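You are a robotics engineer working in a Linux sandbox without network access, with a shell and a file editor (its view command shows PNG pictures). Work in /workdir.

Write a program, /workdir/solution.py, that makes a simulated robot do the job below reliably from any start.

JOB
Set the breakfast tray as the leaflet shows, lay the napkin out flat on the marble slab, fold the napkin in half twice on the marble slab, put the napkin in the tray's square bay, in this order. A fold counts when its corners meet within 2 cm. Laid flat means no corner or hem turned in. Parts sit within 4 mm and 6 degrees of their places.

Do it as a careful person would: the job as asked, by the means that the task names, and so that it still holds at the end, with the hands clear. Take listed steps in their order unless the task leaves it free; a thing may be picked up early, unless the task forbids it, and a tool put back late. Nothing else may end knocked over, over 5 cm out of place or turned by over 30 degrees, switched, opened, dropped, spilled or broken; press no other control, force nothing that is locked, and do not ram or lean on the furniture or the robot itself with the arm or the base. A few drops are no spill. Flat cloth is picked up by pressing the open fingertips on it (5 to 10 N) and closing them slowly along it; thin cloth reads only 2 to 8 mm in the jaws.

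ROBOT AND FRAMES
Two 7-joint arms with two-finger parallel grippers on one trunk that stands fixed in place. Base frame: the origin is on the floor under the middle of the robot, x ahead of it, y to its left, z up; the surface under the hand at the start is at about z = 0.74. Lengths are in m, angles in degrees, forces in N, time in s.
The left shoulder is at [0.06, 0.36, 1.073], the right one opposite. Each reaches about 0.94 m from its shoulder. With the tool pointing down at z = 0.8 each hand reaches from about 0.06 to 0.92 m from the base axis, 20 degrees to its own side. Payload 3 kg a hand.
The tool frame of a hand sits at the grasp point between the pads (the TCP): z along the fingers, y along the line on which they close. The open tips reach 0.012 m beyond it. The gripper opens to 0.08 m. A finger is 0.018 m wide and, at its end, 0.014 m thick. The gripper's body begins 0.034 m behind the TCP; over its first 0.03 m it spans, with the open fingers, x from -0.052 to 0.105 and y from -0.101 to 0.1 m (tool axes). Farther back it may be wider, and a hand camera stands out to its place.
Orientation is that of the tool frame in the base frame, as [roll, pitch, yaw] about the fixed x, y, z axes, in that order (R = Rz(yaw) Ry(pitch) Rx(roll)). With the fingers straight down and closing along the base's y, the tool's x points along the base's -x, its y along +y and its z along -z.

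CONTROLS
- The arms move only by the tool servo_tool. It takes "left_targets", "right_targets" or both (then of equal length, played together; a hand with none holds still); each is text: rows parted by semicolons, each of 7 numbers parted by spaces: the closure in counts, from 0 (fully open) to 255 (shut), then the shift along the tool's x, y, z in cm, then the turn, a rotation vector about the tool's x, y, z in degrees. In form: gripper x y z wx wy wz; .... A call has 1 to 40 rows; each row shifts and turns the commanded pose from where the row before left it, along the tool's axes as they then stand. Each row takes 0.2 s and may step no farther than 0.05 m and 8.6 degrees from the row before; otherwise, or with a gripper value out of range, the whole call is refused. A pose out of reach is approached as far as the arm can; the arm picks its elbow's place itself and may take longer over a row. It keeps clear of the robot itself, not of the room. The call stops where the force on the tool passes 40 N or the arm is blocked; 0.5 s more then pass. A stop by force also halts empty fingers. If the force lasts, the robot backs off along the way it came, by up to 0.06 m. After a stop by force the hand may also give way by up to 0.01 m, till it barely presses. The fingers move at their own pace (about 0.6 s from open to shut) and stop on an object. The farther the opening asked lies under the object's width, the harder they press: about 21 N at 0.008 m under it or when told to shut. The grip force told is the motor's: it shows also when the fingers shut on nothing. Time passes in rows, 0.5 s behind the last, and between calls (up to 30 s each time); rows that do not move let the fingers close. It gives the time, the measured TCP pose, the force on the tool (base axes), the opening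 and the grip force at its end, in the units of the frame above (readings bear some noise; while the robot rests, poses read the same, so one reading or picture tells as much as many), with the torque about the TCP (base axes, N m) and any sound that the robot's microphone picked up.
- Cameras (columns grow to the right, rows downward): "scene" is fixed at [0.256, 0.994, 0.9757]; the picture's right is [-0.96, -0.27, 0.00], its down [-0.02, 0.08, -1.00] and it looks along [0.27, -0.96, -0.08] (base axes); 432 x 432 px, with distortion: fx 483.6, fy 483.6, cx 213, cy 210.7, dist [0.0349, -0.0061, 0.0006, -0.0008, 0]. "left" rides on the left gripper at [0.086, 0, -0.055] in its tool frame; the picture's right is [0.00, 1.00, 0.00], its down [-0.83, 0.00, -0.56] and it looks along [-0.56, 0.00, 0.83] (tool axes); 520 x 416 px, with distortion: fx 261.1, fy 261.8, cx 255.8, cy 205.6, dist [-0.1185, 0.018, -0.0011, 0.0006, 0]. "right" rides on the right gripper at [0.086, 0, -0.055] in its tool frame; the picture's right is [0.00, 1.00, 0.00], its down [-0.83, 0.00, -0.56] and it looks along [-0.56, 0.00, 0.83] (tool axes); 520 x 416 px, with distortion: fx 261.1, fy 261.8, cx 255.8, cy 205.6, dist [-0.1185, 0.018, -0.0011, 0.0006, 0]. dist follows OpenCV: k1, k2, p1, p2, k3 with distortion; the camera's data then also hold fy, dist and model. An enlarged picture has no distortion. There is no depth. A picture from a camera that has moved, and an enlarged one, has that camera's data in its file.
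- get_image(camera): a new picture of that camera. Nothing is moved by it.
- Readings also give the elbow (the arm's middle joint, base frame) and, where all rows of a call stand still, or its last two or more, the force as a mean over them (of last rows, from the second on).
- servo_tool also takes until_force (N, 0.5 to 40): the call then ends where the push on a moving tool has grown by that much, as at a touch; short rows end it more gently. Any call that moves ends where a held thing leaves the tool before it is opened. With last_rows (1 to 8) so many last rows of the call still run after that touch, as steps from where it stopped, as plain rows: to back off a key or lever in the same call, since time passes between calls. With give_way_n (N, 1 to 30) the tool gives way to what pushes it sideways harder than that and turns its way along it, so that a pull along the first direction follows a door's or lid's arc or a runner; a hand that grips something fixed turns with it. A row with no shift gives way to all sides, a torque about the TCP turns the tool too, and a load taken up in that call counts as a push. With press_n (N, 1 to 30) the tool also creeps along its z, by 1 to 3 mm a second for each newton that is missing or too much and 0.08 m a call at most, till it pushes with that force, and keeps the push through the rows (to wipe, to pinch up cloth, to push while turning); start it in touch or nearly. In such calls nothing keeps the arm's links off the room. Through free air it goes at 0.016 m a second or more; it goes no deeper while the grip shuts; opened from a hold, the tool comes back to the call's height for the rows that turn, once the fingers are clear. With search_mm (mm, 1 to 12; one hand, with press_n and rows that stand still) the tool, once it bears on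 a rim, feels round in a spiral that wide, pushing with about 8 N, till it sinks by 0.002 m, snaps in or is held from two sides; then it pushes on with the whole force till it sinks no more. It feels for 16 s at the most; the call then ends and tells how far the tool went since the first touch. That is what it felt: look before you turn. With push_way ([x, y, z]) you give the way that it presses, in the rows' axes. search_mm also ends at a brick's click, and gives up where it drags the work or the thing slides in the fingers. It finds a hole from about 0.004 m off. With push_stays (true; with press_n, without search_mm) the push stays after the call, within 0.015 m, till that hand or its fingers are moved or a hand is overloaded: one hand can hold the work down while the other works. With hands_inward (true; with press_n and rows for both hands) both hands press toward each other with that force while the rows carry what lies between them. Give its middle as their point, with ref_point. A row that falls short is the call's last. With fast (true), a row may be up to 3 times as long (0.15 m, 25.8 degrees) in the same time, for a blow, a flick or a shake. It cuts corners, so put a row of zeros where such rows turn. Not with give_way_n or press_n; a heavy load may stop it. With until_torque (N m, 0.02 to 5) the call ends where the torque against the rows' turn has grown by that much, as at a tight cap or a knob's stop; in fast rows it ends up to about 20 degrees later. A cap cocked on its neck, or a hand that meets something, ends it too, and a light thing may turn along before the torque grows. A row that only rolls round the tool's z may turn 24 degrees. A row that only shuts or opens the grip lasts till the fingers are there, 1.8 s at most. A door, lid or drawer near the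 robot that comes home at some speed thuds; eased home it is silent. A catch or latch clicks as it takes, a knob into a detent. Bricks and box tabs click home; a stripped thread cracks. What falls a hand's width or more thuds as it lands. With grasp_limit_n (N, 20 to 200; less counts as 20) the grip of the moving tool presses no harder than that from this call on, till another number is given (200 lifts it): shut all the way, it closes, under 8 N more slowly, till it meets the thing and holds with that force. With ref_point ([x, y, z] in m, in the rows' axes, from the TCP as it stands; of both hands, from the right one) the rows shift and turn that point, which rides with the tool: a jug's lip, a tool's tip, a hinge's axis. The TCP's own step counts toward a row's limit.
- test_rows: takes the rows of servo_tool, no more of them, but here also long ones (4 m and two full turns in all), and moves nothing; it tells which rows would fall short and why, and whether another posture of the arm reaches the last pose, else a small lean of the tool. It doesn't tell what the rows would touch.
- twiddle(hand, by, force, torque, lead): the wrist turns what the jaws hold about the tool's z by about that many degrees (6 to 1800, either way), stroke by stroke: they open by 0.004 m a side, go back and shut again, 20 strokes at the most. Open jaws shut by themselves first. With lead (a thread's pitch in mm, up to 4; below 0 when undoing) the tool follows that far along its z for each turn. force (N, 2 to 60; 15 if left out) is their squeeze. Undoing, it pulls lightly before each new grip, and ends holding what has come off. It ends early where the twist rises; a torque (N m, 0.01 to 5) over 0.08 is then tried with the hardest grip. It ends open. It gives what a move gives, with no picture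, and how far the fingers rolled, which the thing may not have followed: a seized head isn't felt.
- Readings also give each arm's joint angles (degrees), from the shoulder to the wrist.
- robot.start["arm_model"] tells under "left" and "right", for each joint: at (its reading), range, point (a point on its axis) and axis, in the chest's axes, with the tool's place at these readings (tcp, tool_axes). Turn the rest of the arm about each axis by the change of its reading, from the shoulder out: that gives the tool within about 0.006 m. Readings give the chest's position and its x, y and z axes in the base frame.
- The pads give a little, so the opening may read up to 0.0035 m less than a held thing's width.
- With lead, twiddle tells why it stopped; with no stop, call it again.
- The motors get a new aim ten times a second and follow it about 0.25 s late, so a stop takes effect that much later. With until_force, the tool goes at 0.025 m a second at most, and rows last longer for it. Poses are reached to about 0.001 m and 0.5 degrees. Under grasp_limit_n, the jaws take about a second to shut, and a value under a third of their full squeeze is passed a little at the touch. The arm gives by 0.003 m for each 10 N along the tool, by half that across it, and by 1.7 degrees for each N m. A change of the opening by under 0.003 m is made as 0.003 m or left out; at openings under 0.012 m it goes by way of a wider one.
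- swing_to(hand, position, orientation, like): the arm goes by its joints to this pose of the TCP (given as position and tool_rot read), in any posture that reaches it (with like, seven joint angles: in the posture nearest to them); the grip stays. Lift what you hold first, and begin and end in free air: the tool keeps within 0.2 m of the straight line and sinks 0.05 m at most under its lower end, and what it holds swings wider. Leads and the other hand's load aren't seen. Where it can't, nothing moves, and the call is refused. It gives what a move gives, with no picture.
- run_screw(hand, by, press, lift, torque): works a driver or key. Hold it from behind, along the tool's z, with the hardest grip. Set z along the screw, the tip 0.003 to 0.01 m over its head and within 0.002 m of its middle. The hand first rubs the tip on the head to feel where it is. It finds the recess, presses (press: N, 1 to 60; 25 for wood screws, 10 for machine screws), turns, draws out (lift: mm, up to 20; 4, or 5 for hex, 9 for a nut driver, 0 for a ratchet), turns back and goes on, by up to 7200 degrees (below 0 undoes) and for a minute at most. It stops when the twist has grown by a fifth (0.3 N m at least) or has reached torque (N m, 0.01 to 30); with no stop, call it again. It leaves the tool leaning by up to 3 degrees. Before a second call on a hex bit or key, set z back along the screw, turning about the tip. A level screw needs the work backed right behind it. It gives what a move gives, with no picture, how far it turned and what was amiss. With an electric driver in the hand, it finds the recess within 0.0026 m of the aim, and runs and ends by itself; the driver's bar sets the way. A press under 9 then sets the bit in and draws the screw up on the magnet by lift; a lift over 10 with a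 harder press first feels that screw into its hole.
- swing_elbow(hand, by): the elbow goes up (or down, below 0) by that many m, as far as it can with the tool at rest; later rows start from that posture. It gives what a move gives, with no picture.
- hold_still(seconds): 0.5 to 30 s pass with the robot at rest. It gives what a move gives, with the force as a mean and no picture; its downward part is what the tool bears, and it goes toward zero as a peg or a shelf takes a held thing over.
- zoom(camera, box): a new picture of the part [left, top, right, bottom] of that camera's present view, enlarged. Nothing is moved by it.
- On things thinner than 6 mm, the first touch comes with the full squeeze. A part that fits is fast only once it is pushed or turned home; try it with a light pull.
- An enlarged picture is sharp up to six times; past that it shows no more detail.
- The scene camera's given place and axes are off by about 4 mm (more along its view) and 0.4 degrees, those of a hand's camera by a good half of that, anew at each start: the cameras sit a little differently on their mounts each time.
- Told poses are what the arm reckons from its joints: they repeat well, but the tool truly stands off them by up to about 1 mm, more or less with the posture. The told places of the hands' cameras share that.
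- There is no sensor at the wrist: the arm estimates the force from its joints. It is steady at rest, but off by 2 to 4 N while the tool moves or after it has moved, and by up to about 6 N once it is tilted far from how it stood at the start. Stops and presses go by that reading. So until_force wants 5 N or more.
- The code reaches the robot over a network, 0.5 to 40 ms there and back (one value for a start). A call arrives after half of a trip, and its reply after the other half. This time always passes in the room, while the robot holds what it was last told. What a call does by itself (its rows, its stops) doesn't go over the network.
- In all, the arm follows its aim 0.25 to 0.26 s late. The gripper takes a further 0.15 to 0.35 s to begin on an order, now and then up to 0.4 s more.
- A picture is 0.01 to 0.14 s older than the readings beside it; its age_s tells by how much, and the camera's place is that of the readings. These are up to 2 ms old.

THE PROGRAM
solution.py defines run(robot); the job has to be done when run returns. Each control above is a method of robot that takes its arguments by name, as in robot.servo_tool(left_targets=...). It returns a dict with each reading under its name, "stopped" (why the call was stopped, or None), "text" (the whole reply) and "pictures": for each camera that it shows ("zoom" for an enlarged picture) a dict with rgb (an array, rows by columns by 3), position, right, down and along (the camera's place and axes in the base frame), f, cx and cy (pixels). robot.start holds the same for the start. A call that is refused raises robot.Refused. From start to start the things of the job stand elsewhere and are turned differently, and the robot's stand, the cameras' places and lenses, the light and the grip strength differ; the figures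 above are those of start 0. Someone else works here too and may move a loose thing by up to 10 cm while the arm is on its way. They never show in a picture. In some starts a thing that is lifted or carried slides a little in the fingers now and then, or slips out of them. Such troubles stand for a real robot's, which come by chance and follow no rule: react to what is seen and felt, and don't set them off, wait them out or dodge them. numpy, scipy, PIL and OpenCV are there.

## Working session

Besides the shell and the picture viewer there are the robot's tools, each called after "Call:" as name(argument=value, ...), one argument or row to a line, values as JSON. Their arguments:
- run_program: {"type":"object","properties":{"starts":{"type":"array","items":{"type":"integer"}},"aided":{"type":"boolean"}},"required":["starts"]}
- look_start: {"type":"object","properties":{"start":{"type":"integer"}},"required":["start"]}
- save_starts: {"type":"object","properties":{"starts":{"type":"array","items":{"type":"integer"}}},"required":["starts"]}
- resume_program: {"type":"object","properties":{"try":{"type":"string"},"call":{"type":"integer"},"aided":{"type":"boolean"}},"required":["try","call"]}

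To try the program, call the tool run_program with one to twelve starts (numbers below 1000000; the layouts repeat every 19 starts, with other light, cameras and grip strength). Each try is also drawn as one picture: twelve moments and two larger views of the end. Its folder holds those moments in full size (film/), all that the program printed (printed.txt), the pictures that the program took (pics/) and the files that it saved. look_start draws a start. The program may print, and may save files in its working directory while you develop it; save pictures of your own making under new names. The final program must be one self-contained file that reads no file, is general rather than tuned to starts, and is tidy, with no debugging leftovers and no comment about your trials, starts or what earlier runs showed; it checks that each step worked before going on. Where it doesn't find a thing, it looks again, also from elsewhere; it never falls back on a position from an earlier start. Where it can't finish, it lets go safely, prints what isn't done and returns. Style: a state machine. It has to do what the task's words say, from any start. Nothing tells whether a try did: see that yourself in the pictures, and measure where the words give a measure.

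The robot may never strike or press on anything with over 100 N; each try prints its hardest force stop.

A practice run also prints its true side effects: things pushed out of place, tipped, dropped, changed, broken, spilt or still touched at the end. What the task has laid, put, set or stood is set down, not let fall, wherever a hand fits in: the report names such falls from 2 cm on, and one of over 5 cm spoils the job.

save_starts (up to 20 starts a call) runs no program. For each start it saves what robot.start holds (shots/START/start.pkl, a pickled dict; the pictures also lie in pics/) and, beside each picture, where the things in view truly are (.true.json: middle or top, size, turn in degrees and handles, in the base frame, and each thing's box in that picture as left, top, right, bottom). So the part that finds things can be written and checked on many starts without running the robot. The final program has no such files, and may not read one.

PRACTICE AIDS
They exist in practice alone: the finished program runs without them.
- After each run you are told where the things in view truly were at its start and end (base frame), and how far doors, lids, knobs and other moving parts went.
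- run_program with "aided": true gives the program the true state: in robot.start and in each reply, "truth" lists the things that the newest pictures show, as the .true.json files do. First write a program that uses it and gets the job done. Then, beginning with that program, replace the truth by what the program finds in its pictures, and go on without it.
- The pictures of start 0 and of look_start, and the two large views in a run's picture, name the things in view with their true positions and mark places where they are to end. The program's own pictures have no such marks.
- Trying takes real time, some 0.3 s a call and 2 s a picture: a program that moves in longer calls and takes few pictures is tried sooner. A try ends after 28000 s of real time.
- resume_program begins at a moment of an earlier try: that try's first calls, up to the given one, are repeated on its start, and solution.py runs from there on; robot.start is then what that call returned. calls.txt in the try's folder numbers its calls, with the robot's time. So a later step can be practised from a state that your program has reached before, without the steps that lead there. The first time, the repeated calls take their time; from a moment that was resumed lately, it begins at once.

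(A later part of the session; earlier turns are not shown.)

```bash
cd /workdir && for f in runs/052_start*/log.txt; do grep -B2 -A1 "^SHORT\|^HARD" $f | grep -v "^NAP\|^PAIRS\|^--" | cut -c1-330 | sed "s/^/${f:14:3} /" ; done | grep -A1 -B1 "SHORT\|HARD" | cut -c1-300 | head -90
```

```text
190 == READ_NAPKIN 738.3
190 SHORT left [-0.0005  0.0009 -0.1887 -0.1933  0.1381  0.0004] [  0.2474   0.1307   1.05   -89.5733   0.2735 -24.9987] ['left_joint angles: [60.0, -15.1, -13.1, 173.8, -81.6, 21.9, 34.7]', 'left hand out of reach, approached as far as the arm can: row 1 (row 1: joint 4 at its end (1 is at the shou
190   SWING left [ 0.4199  0.5605  1.0699  0.1002 -0.2002  0.0997] [-29.5, -23.4, 0.3, 143.1, 0.3, 60.4, -29.2]
--
190 == FREE_NAPKIN 743.1
190 SHORT right [ 0.0006 -0.0022 -0.1059  0.2335  0.2967 -0.1815] [  0.2496  -0.1609   1.05    90.4267  -3.5185 -25.0269] ['right_joint angles: [164.1, 42.5, -116.6, 156.6, -146.7, -32.4, 108.5]', 'right hand out of reach, approached as far as the arm can: row 3 (row 3: joint 1, 6 at its end (1 is a
190   SWING right [ 0.4198 -0.5603  1.0703  0.2    -0.0003  0.1   ] [-29.6, -23.5, 0.5, 143.1, 0.2, 60.5, -29.4]
190 == READ_NAPKIN 875.5
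190 SHORT left [ 0.0004  0.0012 -0.1886  0.0513  0.1239  0.2011] [  0.2474   0.1299   1.05   -89.5733   0.1862 -24.9993] ['left_joint angles: [55.3, -14.8, -8.4, 173.8, -80.8, 20.5, 34.4]', 'left hand out of reach, approached as far as the arm can: row 1 (row 1: joint 4 at its end (1 is at the shoul
190   SWING left [0.4201 0.5599 1.0702 0.1    0.1    0.0002] [-29.7, -23.6, 0.7, 143.2, 0.2, 60.3, -29.1]
--
190 == FREE_NAPKIN 880.2
190 SHORT right [ 0.001  -0.0004 -0.2137 -0.4096 -0.3294  0.161 ] [  0.2496  -0.1606   1.05    90.4267  -3.4822 -25.0266] ['right_joint angles: [37.9, -9.8, 5.8, 173.7, -89.7, 18.7, 40.8]', 'right hand out of reach, approached as far as the arm can: row 1 (row 1: joint 4 at its end (1 is at the shou
190   SWING right [ 0.4205 -0.5602  1.0705  0.0999  0.0998  0.1002] [-29.7, -23.4, 0.6, 143.1, 0.3, 60.4, -29.4]
--
191   take left Corner(frame=array([   0.477 ,    0.0591, -120.6067]), kind=None, score=np.float64(0.6927025239956582))
191 SHORT left [-0.0042  0.0055  0.0396  0.1064  0.2384  0.2077] [  0.4876   0.018    0.83   -30.6067   0.       0.    ] ['left_joint angles: [24.2, 17.7, 13.9, 129.0, -7.5, 34.3, 13.2]', 'left hand out of reach, approached as far as the arm can: row 24 (row 24: the arm would meet the other arm; sho
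191 Trouble while laying the napkin flat: the left hand was stopped on its way (fell short).
--
192   carry (array([0.6558, 0.0593, 0.7574, 0.894 ]), 0.0025) (array([ 0.6567, -0.1397,  0.7577, -0.6932]), 0.0023) 
192 SHORT left [-0.0046 -0.0171  0.0044 -1.4917  4.8938  0.2088] [ 0.6558  0.0993  0.7574  0.894  -2.295  -0.3359] ['left_joint angles: [4.7, 48.3, 22.5, 98.8, -30.4, 40.2, 43.9]']
192   PINCH right [  0.5296  -0.178    0.752  187.5769  -1.9779  14.869 ] 0.7558 0.002
192     width 0.002
192 SHORT left [ -0.0387  -0.0967  -0.2005 105.8998   0.165    0.151 ] [  0.4435   0.0468   1.1    -90.       0.       0.    ] ['left_joint angles: [37.1, 13.2, 12.8, 129.9, -4.7, 37.6, 69.1]', 'left hand out of reach, approached as far as the arm can: row 6 (row 6: the arm would meet the other arm;
192   carry (array([ 0.4048, -0.0499,  0.8995, 15.8998]), 0.0018) (array([  0.5181,  -0.1715,   0.9048, 175.533 ]), 0.002) fell short
--
192 == FREE_NAPKIN 338.2
192 SHORT left [-0.0003 -0.0002 -0.1621 -0.0998 -0.165  -0.151 ] [ 0.4572  0.0456  1.05   15.8998  0.165   0.151 ] ['left_joint angles: [29.2, 10.4, 9.0, 136.1, -3.0, 33.6, 56.3]', 'left hand out of reach, approached as far as the arm can: row 2 (row 2: the arm would meet the other arm; short by 0.0
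192   SWING left [ 0.4195  0.5603  1.0697  0.      0.     -0.    ] [-29.6, -23.5, 0.4, 143.3, 0.2, 60.2, -29.3]
--
193   carry (array([0.7065, 0.1344, 0.7585, 0.0003]), 0.0023) (array([ 0.7052, -0.1144,  0.7575, -0.0003]), 0.002) 
193 SHORT left [ 0.0016  0.0119 -0.0013  0.898   1.2979 -0.1021] [ 0.7056  0.169   0.7593 -0.2983 -0.9989  0.2052] ['left_joint angles: [-125.7, -62.3, 133.7, 92.1, 54.9, 51.2, -13.0]']
193   carry (array([0.6684, 0.1068, 0.7733, 0.311 ]), 0.0027) (array([ 0.6689, -0.0878,  0.7745, -0.4749]), 0.0086) 
193   carry (array([0.7092, 0.1087, 0.7581, 0.4944]), 0.0035) (array([ 0.7092, -0.0894,  0.7585, -0.5777]), 0.0086) 
193 HARD 322.7 {} stopped in row 4 (right hand): the force on the tool passed its limit at 40 N (the readings are from after the stop) (hand on the other arm); the comm
193   back -0.28
193   carry (array([0.6685, 0.1119, 0.7731, 0.5017]), 0.0027) (array([ 0.6693, -0.0905,  0.7734, -0.6985]), 0.002) 
193 SHORT right [ 0.004  -0.0113  0.002  -0.7979  2.3984 -0.1334] [ 0.7052 -0.0803  0.757   0.      0.      0.    ] ['right_joint angles: [24.4, 51.9, -2.6, 87.6, 6.5, 39.6, 18.6]']
193   carry (array([0.7093, 0.1094, 0.7594, 0.3923]), 0.0027) (array([ 0.7092, -0.0916,  0.759 , -0.7979]), 0.002) fell short
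--
193 == FREE_NAPKIN 402.0
193 HARD 405.3 {} stopped in row 4 (right hand): the force on the tool passed its limit at 40 N (the readings are from after the stop) (hand on the other arm); the comm
193   carry (array([0.6703, 0.1069, 0.7752, 0.2893]), 0.002) (array([ 0.6685, -0.0876,  0.7735, -0.1817]), 0.0035) 
193   carry (array([0.7102, 0.1089, 0.7592, 0.3903]), 0.002) (array([ 0.7073, -0.0884,  0.7586, -0.7892]), 0.0035) 
193 SHORT left [-0.0048 -0.0184  0.0038 -1.3988  4.6963  0.1843] [ 0.71    0.1544  0.7566  0.9988 -0.6964 -0.2122] ['left_joint angles: [5.6, 51.2, 16.3, 90.6, -24.6, 43.1, 34.3]']
193   carry (array([ 0.6667,  0.172 ,  0.7752, -0.2997]), 0.0016) (array([ 0.6646, -0.1317,  0.7745,  0.7   ]), 0.0027) 
193   carry (array([ 0.7069,  0.1722,  0.7582, -0.4   ]), 0.0016) (array([ 0.706 , -0.1336,  0.7632,  0.4003]), 0.0031) 
193 SHORT right [-0.0005 -0.012  -0.0072 -1.8021 -0.8093 -0.006 ] [ 0.7045 -0.1674  0.7656  1.1013  0.5057 -0.2903] ['right_joint angles: [13.8, 47.2, 2.0, 96.8, -3.1, 35.8, 18.4]']
194 == READ_NAPKIN 241.8
194 SHORT left [ 0.0004  0.0015 -0.0808  0.1016 -0.0479 -0.2524] [  0.304    0.2505   1.05   -90.      14.4659 -25.    ] ['left_joint angles: [152.9, 40.0, -120.6, 155.1, -163.7, -32.7, 107.6]', 'left hand out of reach, approached as far as the arm can: row 4 (row 4: joint 5, 6 at its end (1 is at t
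194   SWING left [ 0.4199  0.5597  1.0701 -0.1002 -0.1003 -0.1998] [-28.5, -23.7, -0.6, 143.4, -0.1, 60.1, -29.1]
--
194   carry (array([ 0.643 ,  0.2427,  0.7582, -0.5005]), 0.0037) (array([ 0.6427, -0.0265,  0.7577, -0.0003]), 0.0055) 
194 SHORT left [0.0005 0.0164 0.0005 2.2058 1.4133 0.5795] [ 0.642   0.2738  0.7584 -1.3058 -1.1133 -0.5748] ['left_joint angles: [-12.4, 39.2, 17.8, 116.0, -24.6, 28.4, 24.4]']
194   sheet (array([0.0457, 0.0175, 0.    ]), array([0.1965, 0.423 ]), np.float64(0.631))
194 == OFFER 703.0
194 SHORT right [-0.     -0.0009 -0.0147  0.403  -0.0585  0.2158] [  0.4446   0.1038   0.7683 -11.8028   0.       0.    ] ['right_joint angles: [51.2, 39.6, -0.9, 113.1, 1.6, 27.5, 60.6]']
194   slide fell short [  0.4446   0.1029   0.7536 -11.3998  -0.0585   0.2158]
--
194   v80 01 0.90 (0.325 0.258 270)
194 HARD 918.3 {'press_n': 7} stopped in row 4 (left hand): the force on the tool passed its limit at 40 N (the readings are from after the stop); the commanded pose is now the mea
194   PINCH left [   0.3549    0.2277    0.752  -134.8555   -0.        0.    ] 0.7535 0.0
195 == READ_NAPKIN 164.0
195 SHORT left [-0.0018 -0.0106  0.0131  0.1948  1.1983  0.5041] [0.42 0.56 1.07 0.   0.   0.  ] ['left_joint angles: [-15.9, -26.0, -10.5, 142.9, -6.6, 62.7, -22.2]']
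195 Trouble while looking at the napkin: the left hand was stopped on its way (fell short).
--
195   carry (array([0.7588, 0.0585, 0.7622, 0.8892]), 0.0036) (array([ 0.7582, -0.1394,  0.7605, -0.4832]), 0.0036) 
195 SHORT left [-0.0063 -0.0172  0.0039 -1.2933  5.2933  0.218 ] [ 0.7582  0.1023  0.7564  1.1969 -1.1935 -0.325 ] ['left_joint angles: [-3.5, 70.4, 41.6, 66.8, -50.5, 61.7, 43.6]']
198   carry (array([0.7109, 0.1417, 0.7742, 0.1   ]), 0.0022) (array([ 0.7159, -0.1203,  0.775 , -0.3   ]), 0.0029) 
198   carry (array([0.7522, 0.1425, 0.7673, 1.533 ]), 0.0022) (array([ 0.7553, -0.1202,  0.7572, -0.2   ]), 0.0029) 
198 SHORT left [ 0.0006  0.0018 -0.0127 -1.0333 -2.3369  1.4313] [ 0.7522  0.1825  0.7673  1.533   2.736  -1.3278] ['left_joint angles: [-3.0, 57.9, 21.9, 81.3, -26.6, 46.2, 28.7]']
200   carry (array([ 0.6643,  0.1792,  0.7744, -0.5003]), 0.004) (array([ 0.6648, -0.0583,  0.775 ,  0.6   ]), 0.0025) 
200   carry (array([ 0.7024,  0.1819,  0.7584, -0.2003]), 0.0043) (array([ 0.7035, -0.0604,  0.7583,  0.4002]), 0.0032) 
200 SHORT left [-0.0009  0.0135 -0.002   0.8006  0.3021  0.4993] [ 0.7027  0.2165  0.7593 -0.4007 -0.2028 -0.3986] ['left_joint angles: [16.5, 45.7, -5.2, 100.2, 6.5, 34.5, 7.8]']
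201     width 0.0018
201   take left Corner(frame=array([  0.342 ,  -0.1163, 280.4868]), kind=(0, 1), score=np.float32(0.9624349))
201 SHORT left [0.0017 0.007  0.0415 0.9609 0.0682 0.156 ] [  0.3769  -0.1404   0.83   -79.5132 -14.7495  -2.7301] ['left_joint angles: [43.4, 20.8, 13.2, 129.1, 5.2, 17.1, -28.1]', 'left hand out of reach, approached as far as the arm can: row 32 (row 32: the arm would meet the other arm; short by 
201 Trouble while laying the napkin flat: the left hand was stopped on its way (fell short).
--
205   carry (array([0.6567, 0.1778, 0.7652, 1.1261]), 0.0016) (array([ 0.6541, -0.06  ,  0.7576,  0.    ]), 0.002) 
205 SHORT left [-0.0026  0.0073 -0.0103 -0.1257 -2.8264  1.3462] [ 0.6567  0.2178  0.83    1.1261  2.3247 -1.2549] ['left_joint angles: [19.9, 32.1, -7.2, 113.9, 7.7, 34.4, 8.5]']
```

```bash
cd /workdir && cat dev/vec.py; python3 dev/vec.py 049; python3 dev/vec.py 048; sed -n '/def scoop_pose/,$p' old/src_2000/70_napkin.py | sed -n '/def scoop(/,/def stow/p'; grep -n "def checks_corner" -A16 old/src_2000/60_cloth.py
```

```text
import sys,glob,re,numpy as np
np.set_printoptions(precision=0,suppress=True,linewidth=200)
# corner offsets (mm) in the base frame: fold 1: top minus bottom for left and right; fold 2: each corner minus the lowest
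for pat in sys.argv[1:]:
  for d in sorted(glob.glob('/workdir/runs/%s*'%pat)):
    try: L=open(d+'/log.txt').read().split('\n')
    except OSError: continue
    near=None
    for l in L:
        m=re.match(r'NAP (\S+) (\[\[.*\]\])',l)
        if not m: continue
        t=m[1]; T=np.array(eval(m[2]))*1000; T[:,2]-=740
        f=lambda v:'(%3.0f %3.0f %3.0f)'%tuple(v)
        if t in('SMOOTH0','SPREAD0','OFFER0'):
            o=np.argsort(T[:,0]); nl,nr=sorted(o[:2],key=lambda i:-T[i,1]); fl,fr=sorted(o[2:],key=lambda i:-T[i,1]); z0=T[[nl,nr,fl,fr],2]
        if t in('FOLD1',):
            print(d[-8:].replace('start',''),t[:6],'L',f(T[nl]-T[fl]),'R',f(T[nr]-T[fr]),'z',T[[nl,nr,fl,fr],2],'flat z',z0 if t[0]=='F' else '')
        if t in('FOLD2','STOW2','CENTRE2'):
            print(d[-8:].replace('start',''),t[:6],'   nr',f(T[nr]-T[fr]),'nl',f(T[nl]-T[fr]),'fl',f(T[fl]-T[fr]))
9_1 FOLD1 L (  7   9   5) R ( -4  -8   3) z [12. 10.  7.  7.] flat z [-2. -3.  8.  9.]
9_1 FOLD2    nr (  5  -1   1) nl ( 17  -6   1) fl (  2 -15   2)
9_1 STOW2    nr (  8   2   4) nl ( 15  -1   7) fl ( 13 -15  14)
9_1 CENTRE    nr (  8   0   1) nl ( 19  -8   0) fl ( 21 -26  -1)
_10 FOLD1 L ( -5   6   1) R ( -3   0  -4) z [ 9. 10.  8. 14.] flat z [ 9. -2. 13. 22.]
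_10 FOLD2    nr ( -7  -3  -4) nl (  9  -6  -6) fl ( -4   1   0)
_10 STOW2    nr ( -2  -6   0) nl ( 12  -7   0) fl (-13  -2  -2)
_15 FOLD1 L (-40 -10  12) R (-47   0   4) z [15. 12.  3.  8.] flat z [4. 5. 2. 8.]
_15 FOLD2    nr (  2 -49  -4) nl (-78 -128  -2) fl ( -6  14  -3)
_15 STOW2    nr ( -1 -32  -4) nl (  8 -65   2) fl ( 11  23  -5)
9_3 FOLD1 L ( 11   6   1) R ( -4  -9   5) z [13.  6. 12.  1.] flat z [ 0. -3. 12. 14.]
9_3 FOLD2    nr (  7  -2   2) nl ( 13  -7   4) fl (  1 -19   3)
9_3 FOLD1 L (  4   3   6) R (  3  -2   2) z [ 7. 10.  1.  8.] flat z [-6.  1.  1. 13.]
9_4 FOLD1 L (-18  -9  10) R (-16   2   6) z [14. 17.  4. 11.] flat z [-12. -13.   7.  14.]
9_4 FOLD2    nr ( -1   7   3) nl (  3  -7   3) fl ( -6   8  13)
9_5 FOLD1 L (  2  -2   5) R (-15   9  -2) z [ 7.  9.  2. 11.] flat z [-4. -5.  6. 12.]
9_5 FOLD2    nr (-10 -19   2) nl (  2   0   1) fl ( -2   0   5)
_14 FOLD1 L (  3   9   6) R (  0   0   1) z [16.  4. 10.  3.] flat z [ 0. -4. 12.  5.]
_14 FOLD2    nr ( -1   1   1) nl (  8  -3   0) fl ( -5   1   2)
_14 STOW2    nr (  7 -11   0) nl ( 11  -1   0) fl (  7  -4   1)
    def scoop(self, splay):
        """Gets a finger of each hand under the overhanging end, and lifts it between the jaws.

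        Gives the middle and the width of that end, and half of the span between the hands.
        """
        arms, ends, under, above, shut = self.arms, self.near_end(), {}, {}, {}
        for hand, (x, y) in ends.items():
            y -= 0.011 * SIDE[hand]
            under[hand] = self.scoop_pose(hand, (x, y, -0.35 * (TABLE_EDGE - x) - 0.016), OPEN, splay)
            above[hand] = shifted(under[hand], *(-0.06 * axes(under[hand])[:, 2]))
            shut[hand] = self.scoop_pose(hand, (TABLE_EDGE - 0.003, y, SHUT_Z), 0, splay)
        for hand in ("right", "left"):
            arms.swing(hand, self.astride(-0.17, WORK_LINE, 0.16, 0.16, -30)[hand], -120)
            arms.set_opening(hand, OPEN)
        if arms.move_both(paths(above), step=0.03) or arms.move_both(paths(under), step=0.01, settle=2):
            raise Trouble("the fingers did not get to the table's edge")
        print("  joints", *[arms.reading[hand + "_joint angles"] for hand in HANDS])  #dev
        if arms.move_fingers(shut, 0, 14):
            raise Trouble("the fingers did not get under the napkin")
        intool(self, "shut")  #dev
        [fingers(self, hand, "shut") for hand in HANDS]  #dev
        if not all(self.holds(hand) for hand in HANDS):
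            raise Trouble("the napkin's end was not caught")
        left, right = ends["left"][1], ends["right"][1]
        return (left + right) / 2, left - right, norm((arms.aim["left"] - arms.aim["right"])[:2]) / 2

    def fold(self):
        """Takes the near end by both sides and lays it on the far end, which it finds on the way."""
        arms, room = self.arms, self.room
        splay = (6 * self.folds,) * 2
        line, width, half = self.scoop(splay)
        far = min(0.045, self.leaflet_foot() - 0.08)
        folds, self.folds = self.folds, None
        self.carry(paths(*(self.astride(x, line, z, half, SCOOP_LEAN, splay) for x, z in ((-0.215, 0.08), (far - 0.224, 0.16)))), step=0.02)
        snap(arms.robot, "up")  #dev
        below = Sheet(np.append(room.on_slab(far - 0.08, line), room.slab[2]), np.array([0.16, width]))
        corners = {hand: sheet_corner(below, True, hand) for hand in HANDS}
        for stage, (back, z, lean) in enumerate(self.FOLD_PATH):
            left, right = (corner.frame[:2] for corner in corners.values())
            heading = bearing(left - right) - 90
            aside = (norm(left - right) - width) / 2 * folds
            frame = np.append(to_world(np.append((left + right) / 2, heading), (-back, aside)), heading)
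            self.carry(paths(side_by_side(frame, z + 0.003 * folds, half, lean, splay)), step=0.015, settle=2 * (stage % 2))
            if stage == 1:
                snap(arms.robot, "k1")  #dev
                views = {hand: arms.look(hand) for hand in HANDS}
                corners = {hand: fit_corner(views[hand], corner, 0.03, 10) for hand, corner in corners.items()}
                [note(views[h], [corners[h]], "k1") for h in HANDS]  #dev
                if min(corner.score for corner in corners.values()) < 0.62:
                    raise Trouble("the far corners of the napkin do not show")
        intool(self, "end")  #dev
        [fingers(self, hand, "end") for hand in HANDS]  #dev
        arms.move_fingers({hand: shifted(arms.aim[hand], *(0.012 * unit(heading))) for hand in HANDS}, 0.04, 6)
        [fingers(self, hand, "open") for hand in HANDS]  #dev
        arms.move_both({hand: [at_height(arms.aim[hand], HOVER)] for hand in HANDS}, step=0.02)
        self.heading, self.folds = heading - 90 * (folds == 0), folds + 1

    # putting it away

    def stow(self):
92:def checks_corner(view, corner, z=CLOTH):
93-    """The tip of the top layer that lies nearest to this corner, told by the run of the checks farther in."""
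94-    points = make_grid((0.024, 0.024), (0.09, 0.09), 0.003).reshape(-1, 2)
95-    weights = np.ones(len(points))
96-    fits = [Corner(frame, kind, score) for kind in KINDS
97-            for frame, score in [fit_patch(view, points, gingham(points, kind), weights, corner.frame, 0.009, 4, z)]]
98-    best = max(fit.score for fit in fits)
99-    return min((fit for fit in fits if fit.score > best - 0.05), key=lambda fit: norm((fit.frame - corner.frame)[:2]))
100-
101-
102-def find_corners(view, low, high):
103-    """The corners of the napkin that lie open on bare ground within these bounds, the plainest first."""
104-    grid, around = make_grid(low - 0.072, high + 0.072, 0.002), make_grid((-0.072, -0.072), (0.072, 0.072), 0.002)
105-    shown, seen = dye_at(view, grid)
106-    plan = np.float32(np.where(seen, shown, 0.2))
107-    choices = [(heading, kind) for heading in np.arange(0, 360, 7.5) for kind in KINDS]
108-    misfits = []
```

```bash
cd /workdir && python3 dev/see.py 2 1.6 "052_start200:v14*,v77*,v31*,v46*"; grep -h "  flat" runs/049*/log.txt runs/052*/log.txt | sed 's/\[[^]]*\]//g' | tr -s ' ' | tr '\n' ';'; sed -n '/def read_napkin/,/def spread/p' old/src_2000/90_job.py
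```

```text
 flat 00 0.95 01 0.97 10 0.95 11 0.96 ; flat 00 0.97 01 0.98 10 0.84 11 0.94 ; flat 00 0.96 01 0.97 10 0.87 01 0.76 ; flat 00 0.97 01 0.98 10 0.94 11 0.94 ; flat 01 0.95 11 0.98 00 0.92 10 0.96 ; flat 10 0.97 00 0.97 11 0.95 01 0.95 ; flat 01 0.97 11 0.98 00 0.81 10 0.95 ; flat 00 0.95 01 0.96 10 0.85 11 0.92 ; flat 01 0.98 11 0.97 00 0.87 10 0.86 ; flat 00 0.97 01 0.98 10 0.96 11 0.92 ; flat 00 0.98 01 0.98 10 0.96 11 0.94 ; flat 01 0.97 11 0.98 00 0.94 10 0.96 ; flat 00 0.95 01 0.96 10 0.96 11 0.94 ; flat 00 0.97 01 0.99 10 0.94 11 0.96 ; flat 01 0.97 11 0.95 00 0.91 10 0.95 ; flat 00 0.97 01 0.98 10 0.96 11 0.94 ; flat 00 0.98 01 0.95 01 0.41 11 0.75 ; flat 00 0.97 01 0.93 00 0.46 11 0.58 ; flat 00 0.97 01 0.94 00 0.46 11 0.63 ; flat 00 0.96 01 0.98 00 0.75 10 0.78 ; flat 01 0.76 11 0.98 10 0.48 00 0.54 ; flat 00 0.96 01 0.95 10 0.76 01 0.35 ; flat 00 0.96 01 0.95 10 0.68 11 0.73 ; flat 00 0.97 01 0.97 11 0.61 01 0.32 ; flat 00 0.96 11 0.75 10 0.97 11 0.96 ; flat 00 0.98 01 0.96 00 0.47 10 0.67 ; flat 00 0.98 01 0.80 00 0.44 11 0.88 ; flat 01 0.93 11 0.95 10 0.48 11 0.67 ; flat 01 0.88 11 0.97 00 0.80 10 0.88 ; flat 01 0.91 11 0.87 01 0.61 11 0.64 ; flat 01 0.98 11 0.88 00 0.91 10 0.81 ; flat 01 0.97 11 0.97 00 0.61 00 0.53 ; flat 01 0.85 11 0.82 00 0.71 11 0.86 ; flat 00 0.89 01 0.85 00 0.55 00 0.56 ;    def read_napkin(self):
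        """Sees how the napkin lies, which tells whether the last step worked and what comes next."""
        napkin = self.napkin
        napkin.survey()
        if napkin.folds == 2 and norm(napkin.off_bay()) < 0.16 and not napkin.in_bay():
            return State.CENTRE
        if napkin.folds is None or not napkin.has_size(napkin.folds):
            napkin.folds = None
            if not self.smoothed and napkin.has_size(0):
                return State.SMOOTH
            if not napkin.lies_flat():
                return State.SPREAD
            napkin.folds = 0
        if napkin.folds == 2 and norm(napkin.off_bay()) < 0.16:
            return State.LAST_CHECK
        if not napkin.overhangs():
            return State.OFFER
        return State.FOLD if napkin.folds < 2 else State.STOW

    def spread(self):
```

View /workdir/view/a.png

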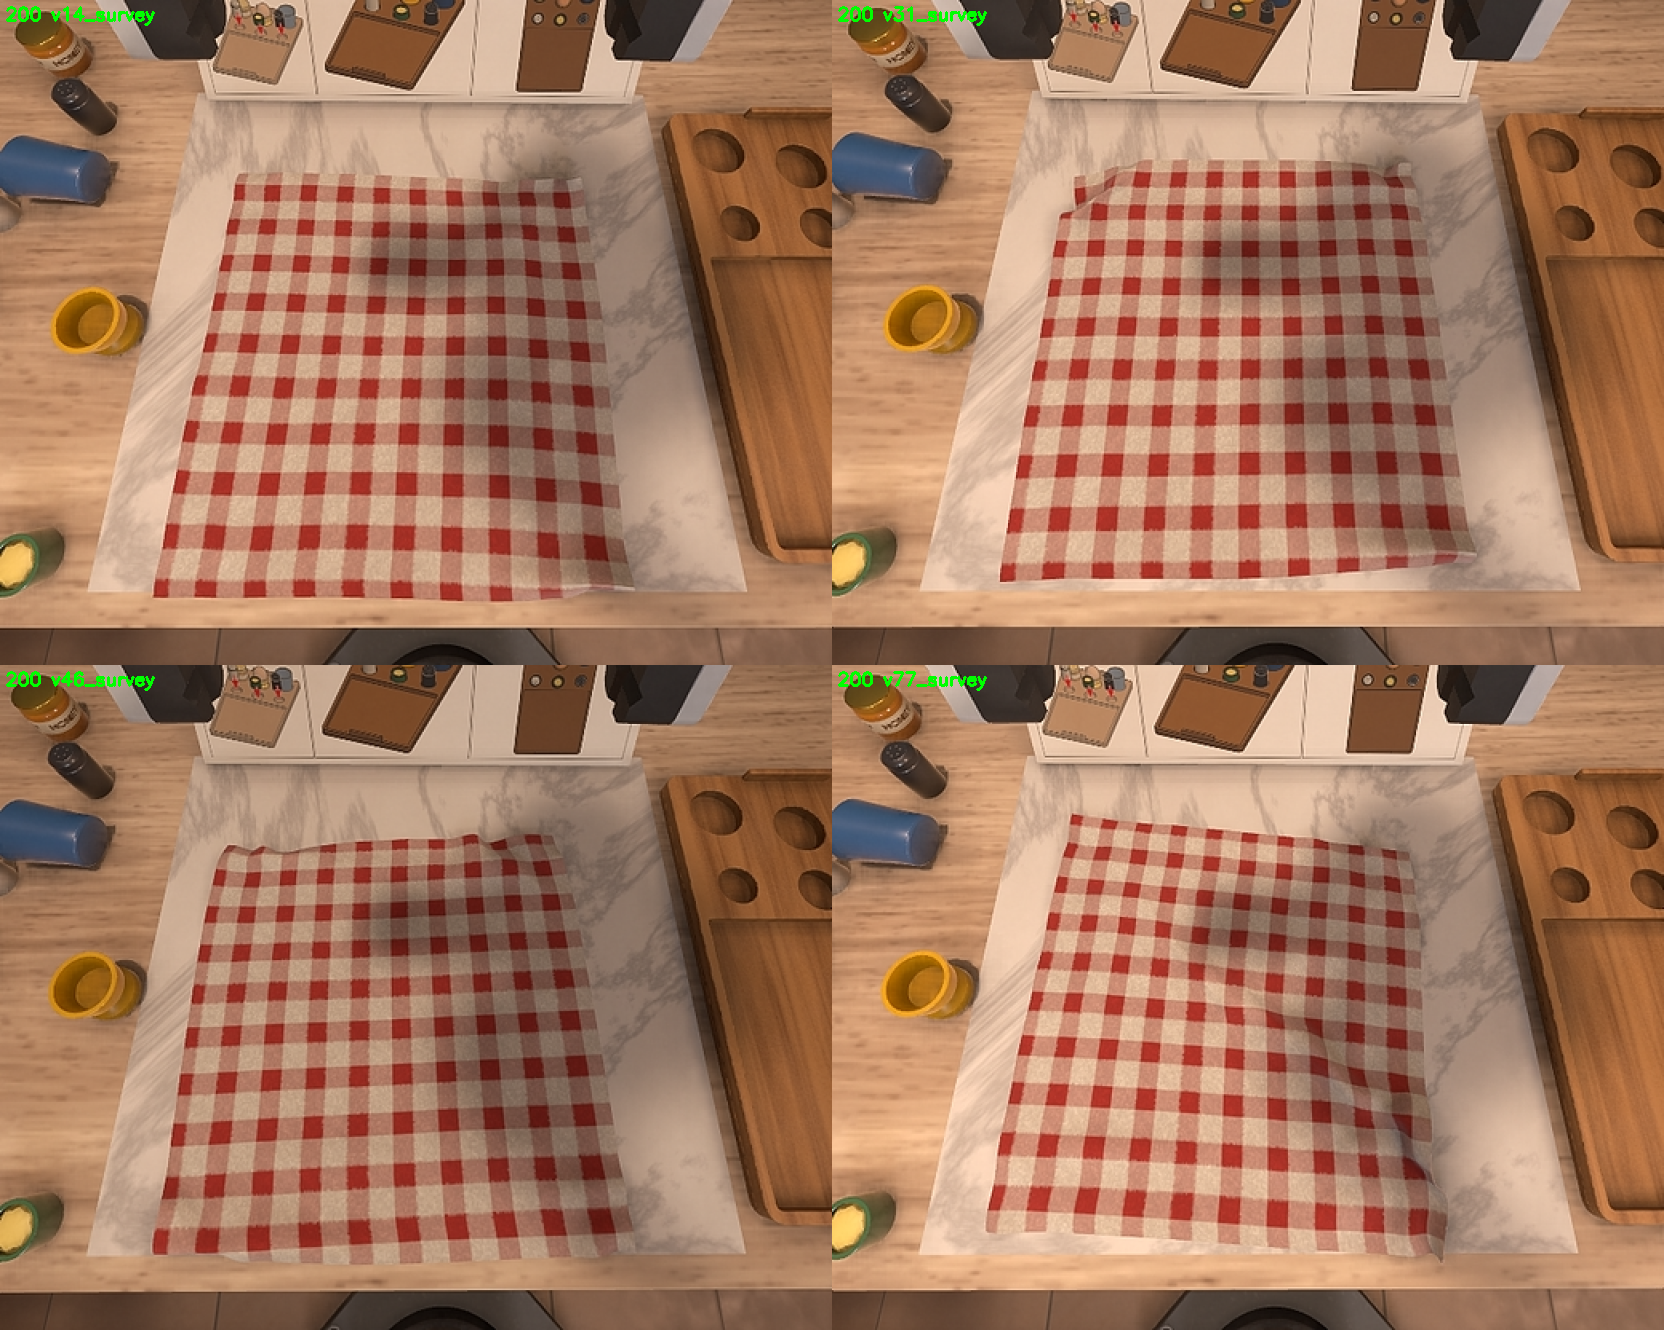

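```bash
cd /workdir && for s in 1 10 15 3 4 5; do echo "== $s"; grep -E "intool|^NAP (shut|end) |  end |PAIRS FOLD" runs/049_start$s/log.txt | sed 's/^NAP \([a-z]*\) .*/\1/' | awk '/  end /{e[$2]=$0; next} /^shut/{print e["left"]; print e["right"]} {print}' | cut -c1-120 | tr -s ' ' | head -18; done
```

```text
== 1
 end left [-0.2405 0.1825] [-0.2388 0.1818] (0, 0) 0.96
 end right [-0.2405 -0.1415] [-0.2365 -0.1395] (0, 1) 0.95
shut
 intool left 0.0018 [ 7.1 -0.1 0.2]
 intool right 0.0018 [11.8 0.9 -3.3]
end
 intool left 0.0018 [ 8.2 0.1 -0.1] [-1.6 7.3 14.9]
 intool right 0.0018 [12.2 -0.4 -3.1] [ 6.9 -25.3 16.9]
PAIRS FOLD1 9/9 12/11 305/305 313/313 314/314 322/322 z [12. 10. 7. 7.]
 end left [-0.2378 0.1071] [-0.2359 0.103 ] (0, 0) 0.95
 end right [-0.2425 -0.0567] [-0.2433 -0.0499] (0, 1) 0.96
shut
 intool left 0.0029 [ 7.3 -0.1 -3.5] [-0.3 -0. 10.8]
 intool right 0.0022
end
 intool left 0.0025 [ 6.7 0.4 -3.7] [15.5 15.5 19.4] [16.8 10.5 22.3] [-0.6 0.6 11.2]
 intool right 0.0022
PAIRS FOLD2 5/5 13/13 14/14 15/15 18/17 18/18 z [4. 4. 3. 5.]
== 10
 end left [-0.2417 0.1802] [-0.2364 0.1797] (0, 0) 0.92
 end right [-0.2436 -0.139 ] [-0.2363 -0.1332] (0, 1) 0.94
shut
 intool left 0.0017 [ 8.3 -0.3 1.9]
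 intool right 0.0017 [13.2 -0.4 7.3]
end
 intool left 0.0017 [ 7.7 -0.3 2.3] [ 2.9 15.7 13.3]
 intool right 0.0017 [13.3 -0.2 7.1] [ 13.2 -13.2 12.1]
PAIRS FOLD1 5/3 8/8 308/308 308/308 314/314 314/314 z [ 9. 10. 14. 8.]
 end left [-0.2405 0.103 ] [-0.2377 0.0968] (0, 0) 0.9
 end right [-0.2405 -0.0605] [-0.2446 -0.0559] (0, 1) 0.94
shut
 intool left 0.0024 [ 7. -0.2 -5.9] [14.8 -0.3 1. ]
 intool right 0.002
end
 intool left 0.002 [ 7.4 -0.3 -5.4] [14.4 9.6 14. ] [13.9 13.6 10.1] [15.1 -0.3 0.9]
 intool right 0.002
PAIRS FOLD2 4/4 6/5 9/8 12/11 16/15 16/16 z [ 4. 6. 10. 10.]
== 15
 end left [-0.2405 0.184 ] [-0.2382 0.1828] (0, 1) 0.94
 end right [-0.2405 -0.143 ] [-0.2392 -0.1431] (1, 1) 0.95
shut
 intool left 0.0019 [-2.8 -0.9 1.6]
 intool right 0.0017 [ 2.3 -0.8 -8. ]
end
 intool left 0.0019 [ 7.6 20.1 20.6] [-2.8 -0.8 1.6]
 intool right 0.0017 [ 8.7 -19.8 15.4] [ 2.9 -0.7 -8.6]
PAIRS FOLD1 43/41 47/47 309/309 311/311 319/319 323/323 z [ 3. 8. 12. 15.]
 end left [-0.2414 0.0957] [-0.2431 0.0892] (1, 0) 0.17
 end right [-0.2356 -0.0687] [-0.2368 -0.0632] (0, 0) 0.96
shut
 intool left 0.0017 [ 9.1 -0.2 -4.9] [-33.7 2.7 0.2]
 intool right 0.0021
end
 intool left 0.0017 [ 9.4 -0.7 -4. ] [-0.6 18.7 17.1]
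 intool right 0.0021
PAIRS FOLD2 16/15 49/49 64/64 112/112 150/150 159/159 z [4. 7. 3. 5.]
== 3
 end left [-0.2405 0.1825] [-0.2424 0.181 ] (0, 0) 0.91
 end right [-0.2405 -0.1415] [-0.2357 -0.1361] (0, 1) 0.9
shut
 intool left 0.0019 [ 5.7 -0.1 -3.3]
 intool right 0.0016 [12.8 -0.4 -0.5]
end
 intool left 0.0019 [ 6. -0.2 -3.2] [-1.1 1.7 13.8]
 intool right 0.0016 [12.5 -0.6 -0.9] [ 4.9 -16.7 18.1]
PAIRS FOLD1 11/10 13/13 300/300 306/306 309/309 315/315 z [13. 6. 1. 12.]
 end left [-0.2368 0.0995] [-0.2356 0.0984] (0, 0) 0.85
 end right [-0.234 -0.0647] [-0.2359 -0.072 ] (0, 0) 0.94
shut
 intool left 0.0024 [ 5.1 -0.5 -7.2] [-5.8 -0.9 3.9]
 intool right 0.003
end
 intool left 0.0024 [ 5. -0.3 -6.4] [16.3 19.8 20.4] [19.6 12.8 23. ] [-5.9 -0.1 3.9]
 intool right 0.0027
PAIRS FOLD2 8/7 8/8 15/15 17/17 18/18 19/19 z [5. 3. 1. 4.]
== 4
 end left [-0.2405 0.184 ] [-0.2381 0.1824] (0, 1) 0.96
 end right [-0.2405 -0.1445] [-0.2397 -0.141 ] (1, 1) 0.95
shut
 intool left 0.0022 [ 3. -0.6 16. ]
 intool right 0.0022 [ 6.1 0.4 11.4]
end
 intool left 0.0022 [ 7.9 21.5 17.1] [ 2.2 -0.3 16.2]
 intool right 0.0019 [ 3.8 -18.4 12.1] [ 6.3 0.6 11.1]
PAIRS FOLD1 17/16 22/20 303/303 305/305 313/313 314/314 z [ 4. 11. 17. 14.]
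 end left [-0.2415 0.1023] [-0.2409 0.0993] (1, 0) 0.97
 end right [-0.2451 -0.0607] [-0.2443 -0.0547] (0, 0) 0.96
shut
 intool left 0.0032 [15.3 -1.1 1.5] [-6.6 0.6 3.5]
 intool right 0.0105
end
 intool left 0.003 [15.1 -0.9 1.5] [ 8.9 19. 14.2] [14.5 18.1 9.6] [-5.7 0.7 4.7]
 intool right 0.0105
PAIRS FOLD2 8/7 8/8 11/5 15/15 16/10 20/17 z [14. 1. 4. 4.]
== 5
 end left [-0.2464 0.1788] [-0.2464 0.1776] (0, 0) 0.91
 end right [-0.2392 -0.1454] [-0.2367 -0.1417] (0, 1) 0.96
shut
 intool left 0.0018 [ 4.2 0.1 -7.5]
 intool right 0.0017 [-2.6 -0.5 13.7]
end
 intool left 0.0018 [ 4.4 -0. -7.9] [ 9. 21.1 17.1]
 intool right 0.0017 [-2.1 0. 13.5] [ 8.3 -17.8 12.4]
PAIRS FOLD1 6/3 18/17 306/306 307/307 314/314 316/316 z [ 7. 9. 11. 2.]
 end left [-0.2373 0.1035] [-0.2367 0.1011] (0, 0) 0.8
 end right [-0.2392 -0.0605] [-0.2432 -0.052 ] (0, 1) 0.9
shut
 intool left 0.0022 [ 7.1 -0.1 -1.5] [ 7.2 -0.6 -0.6]
 intool right 0.0022
end
 intool left 0.0022 [ 7.7 0.2 -1.9] [-7.5 13.7 18.8] [10.5 23.2 20.9] [ 7.8 0.2 -0.9]
 intool right 0.0022
PAIRS FOLD2 2/2 5/2 6/4 21/21 22/21 22/22 z [3. 4. 2. 7.]
```

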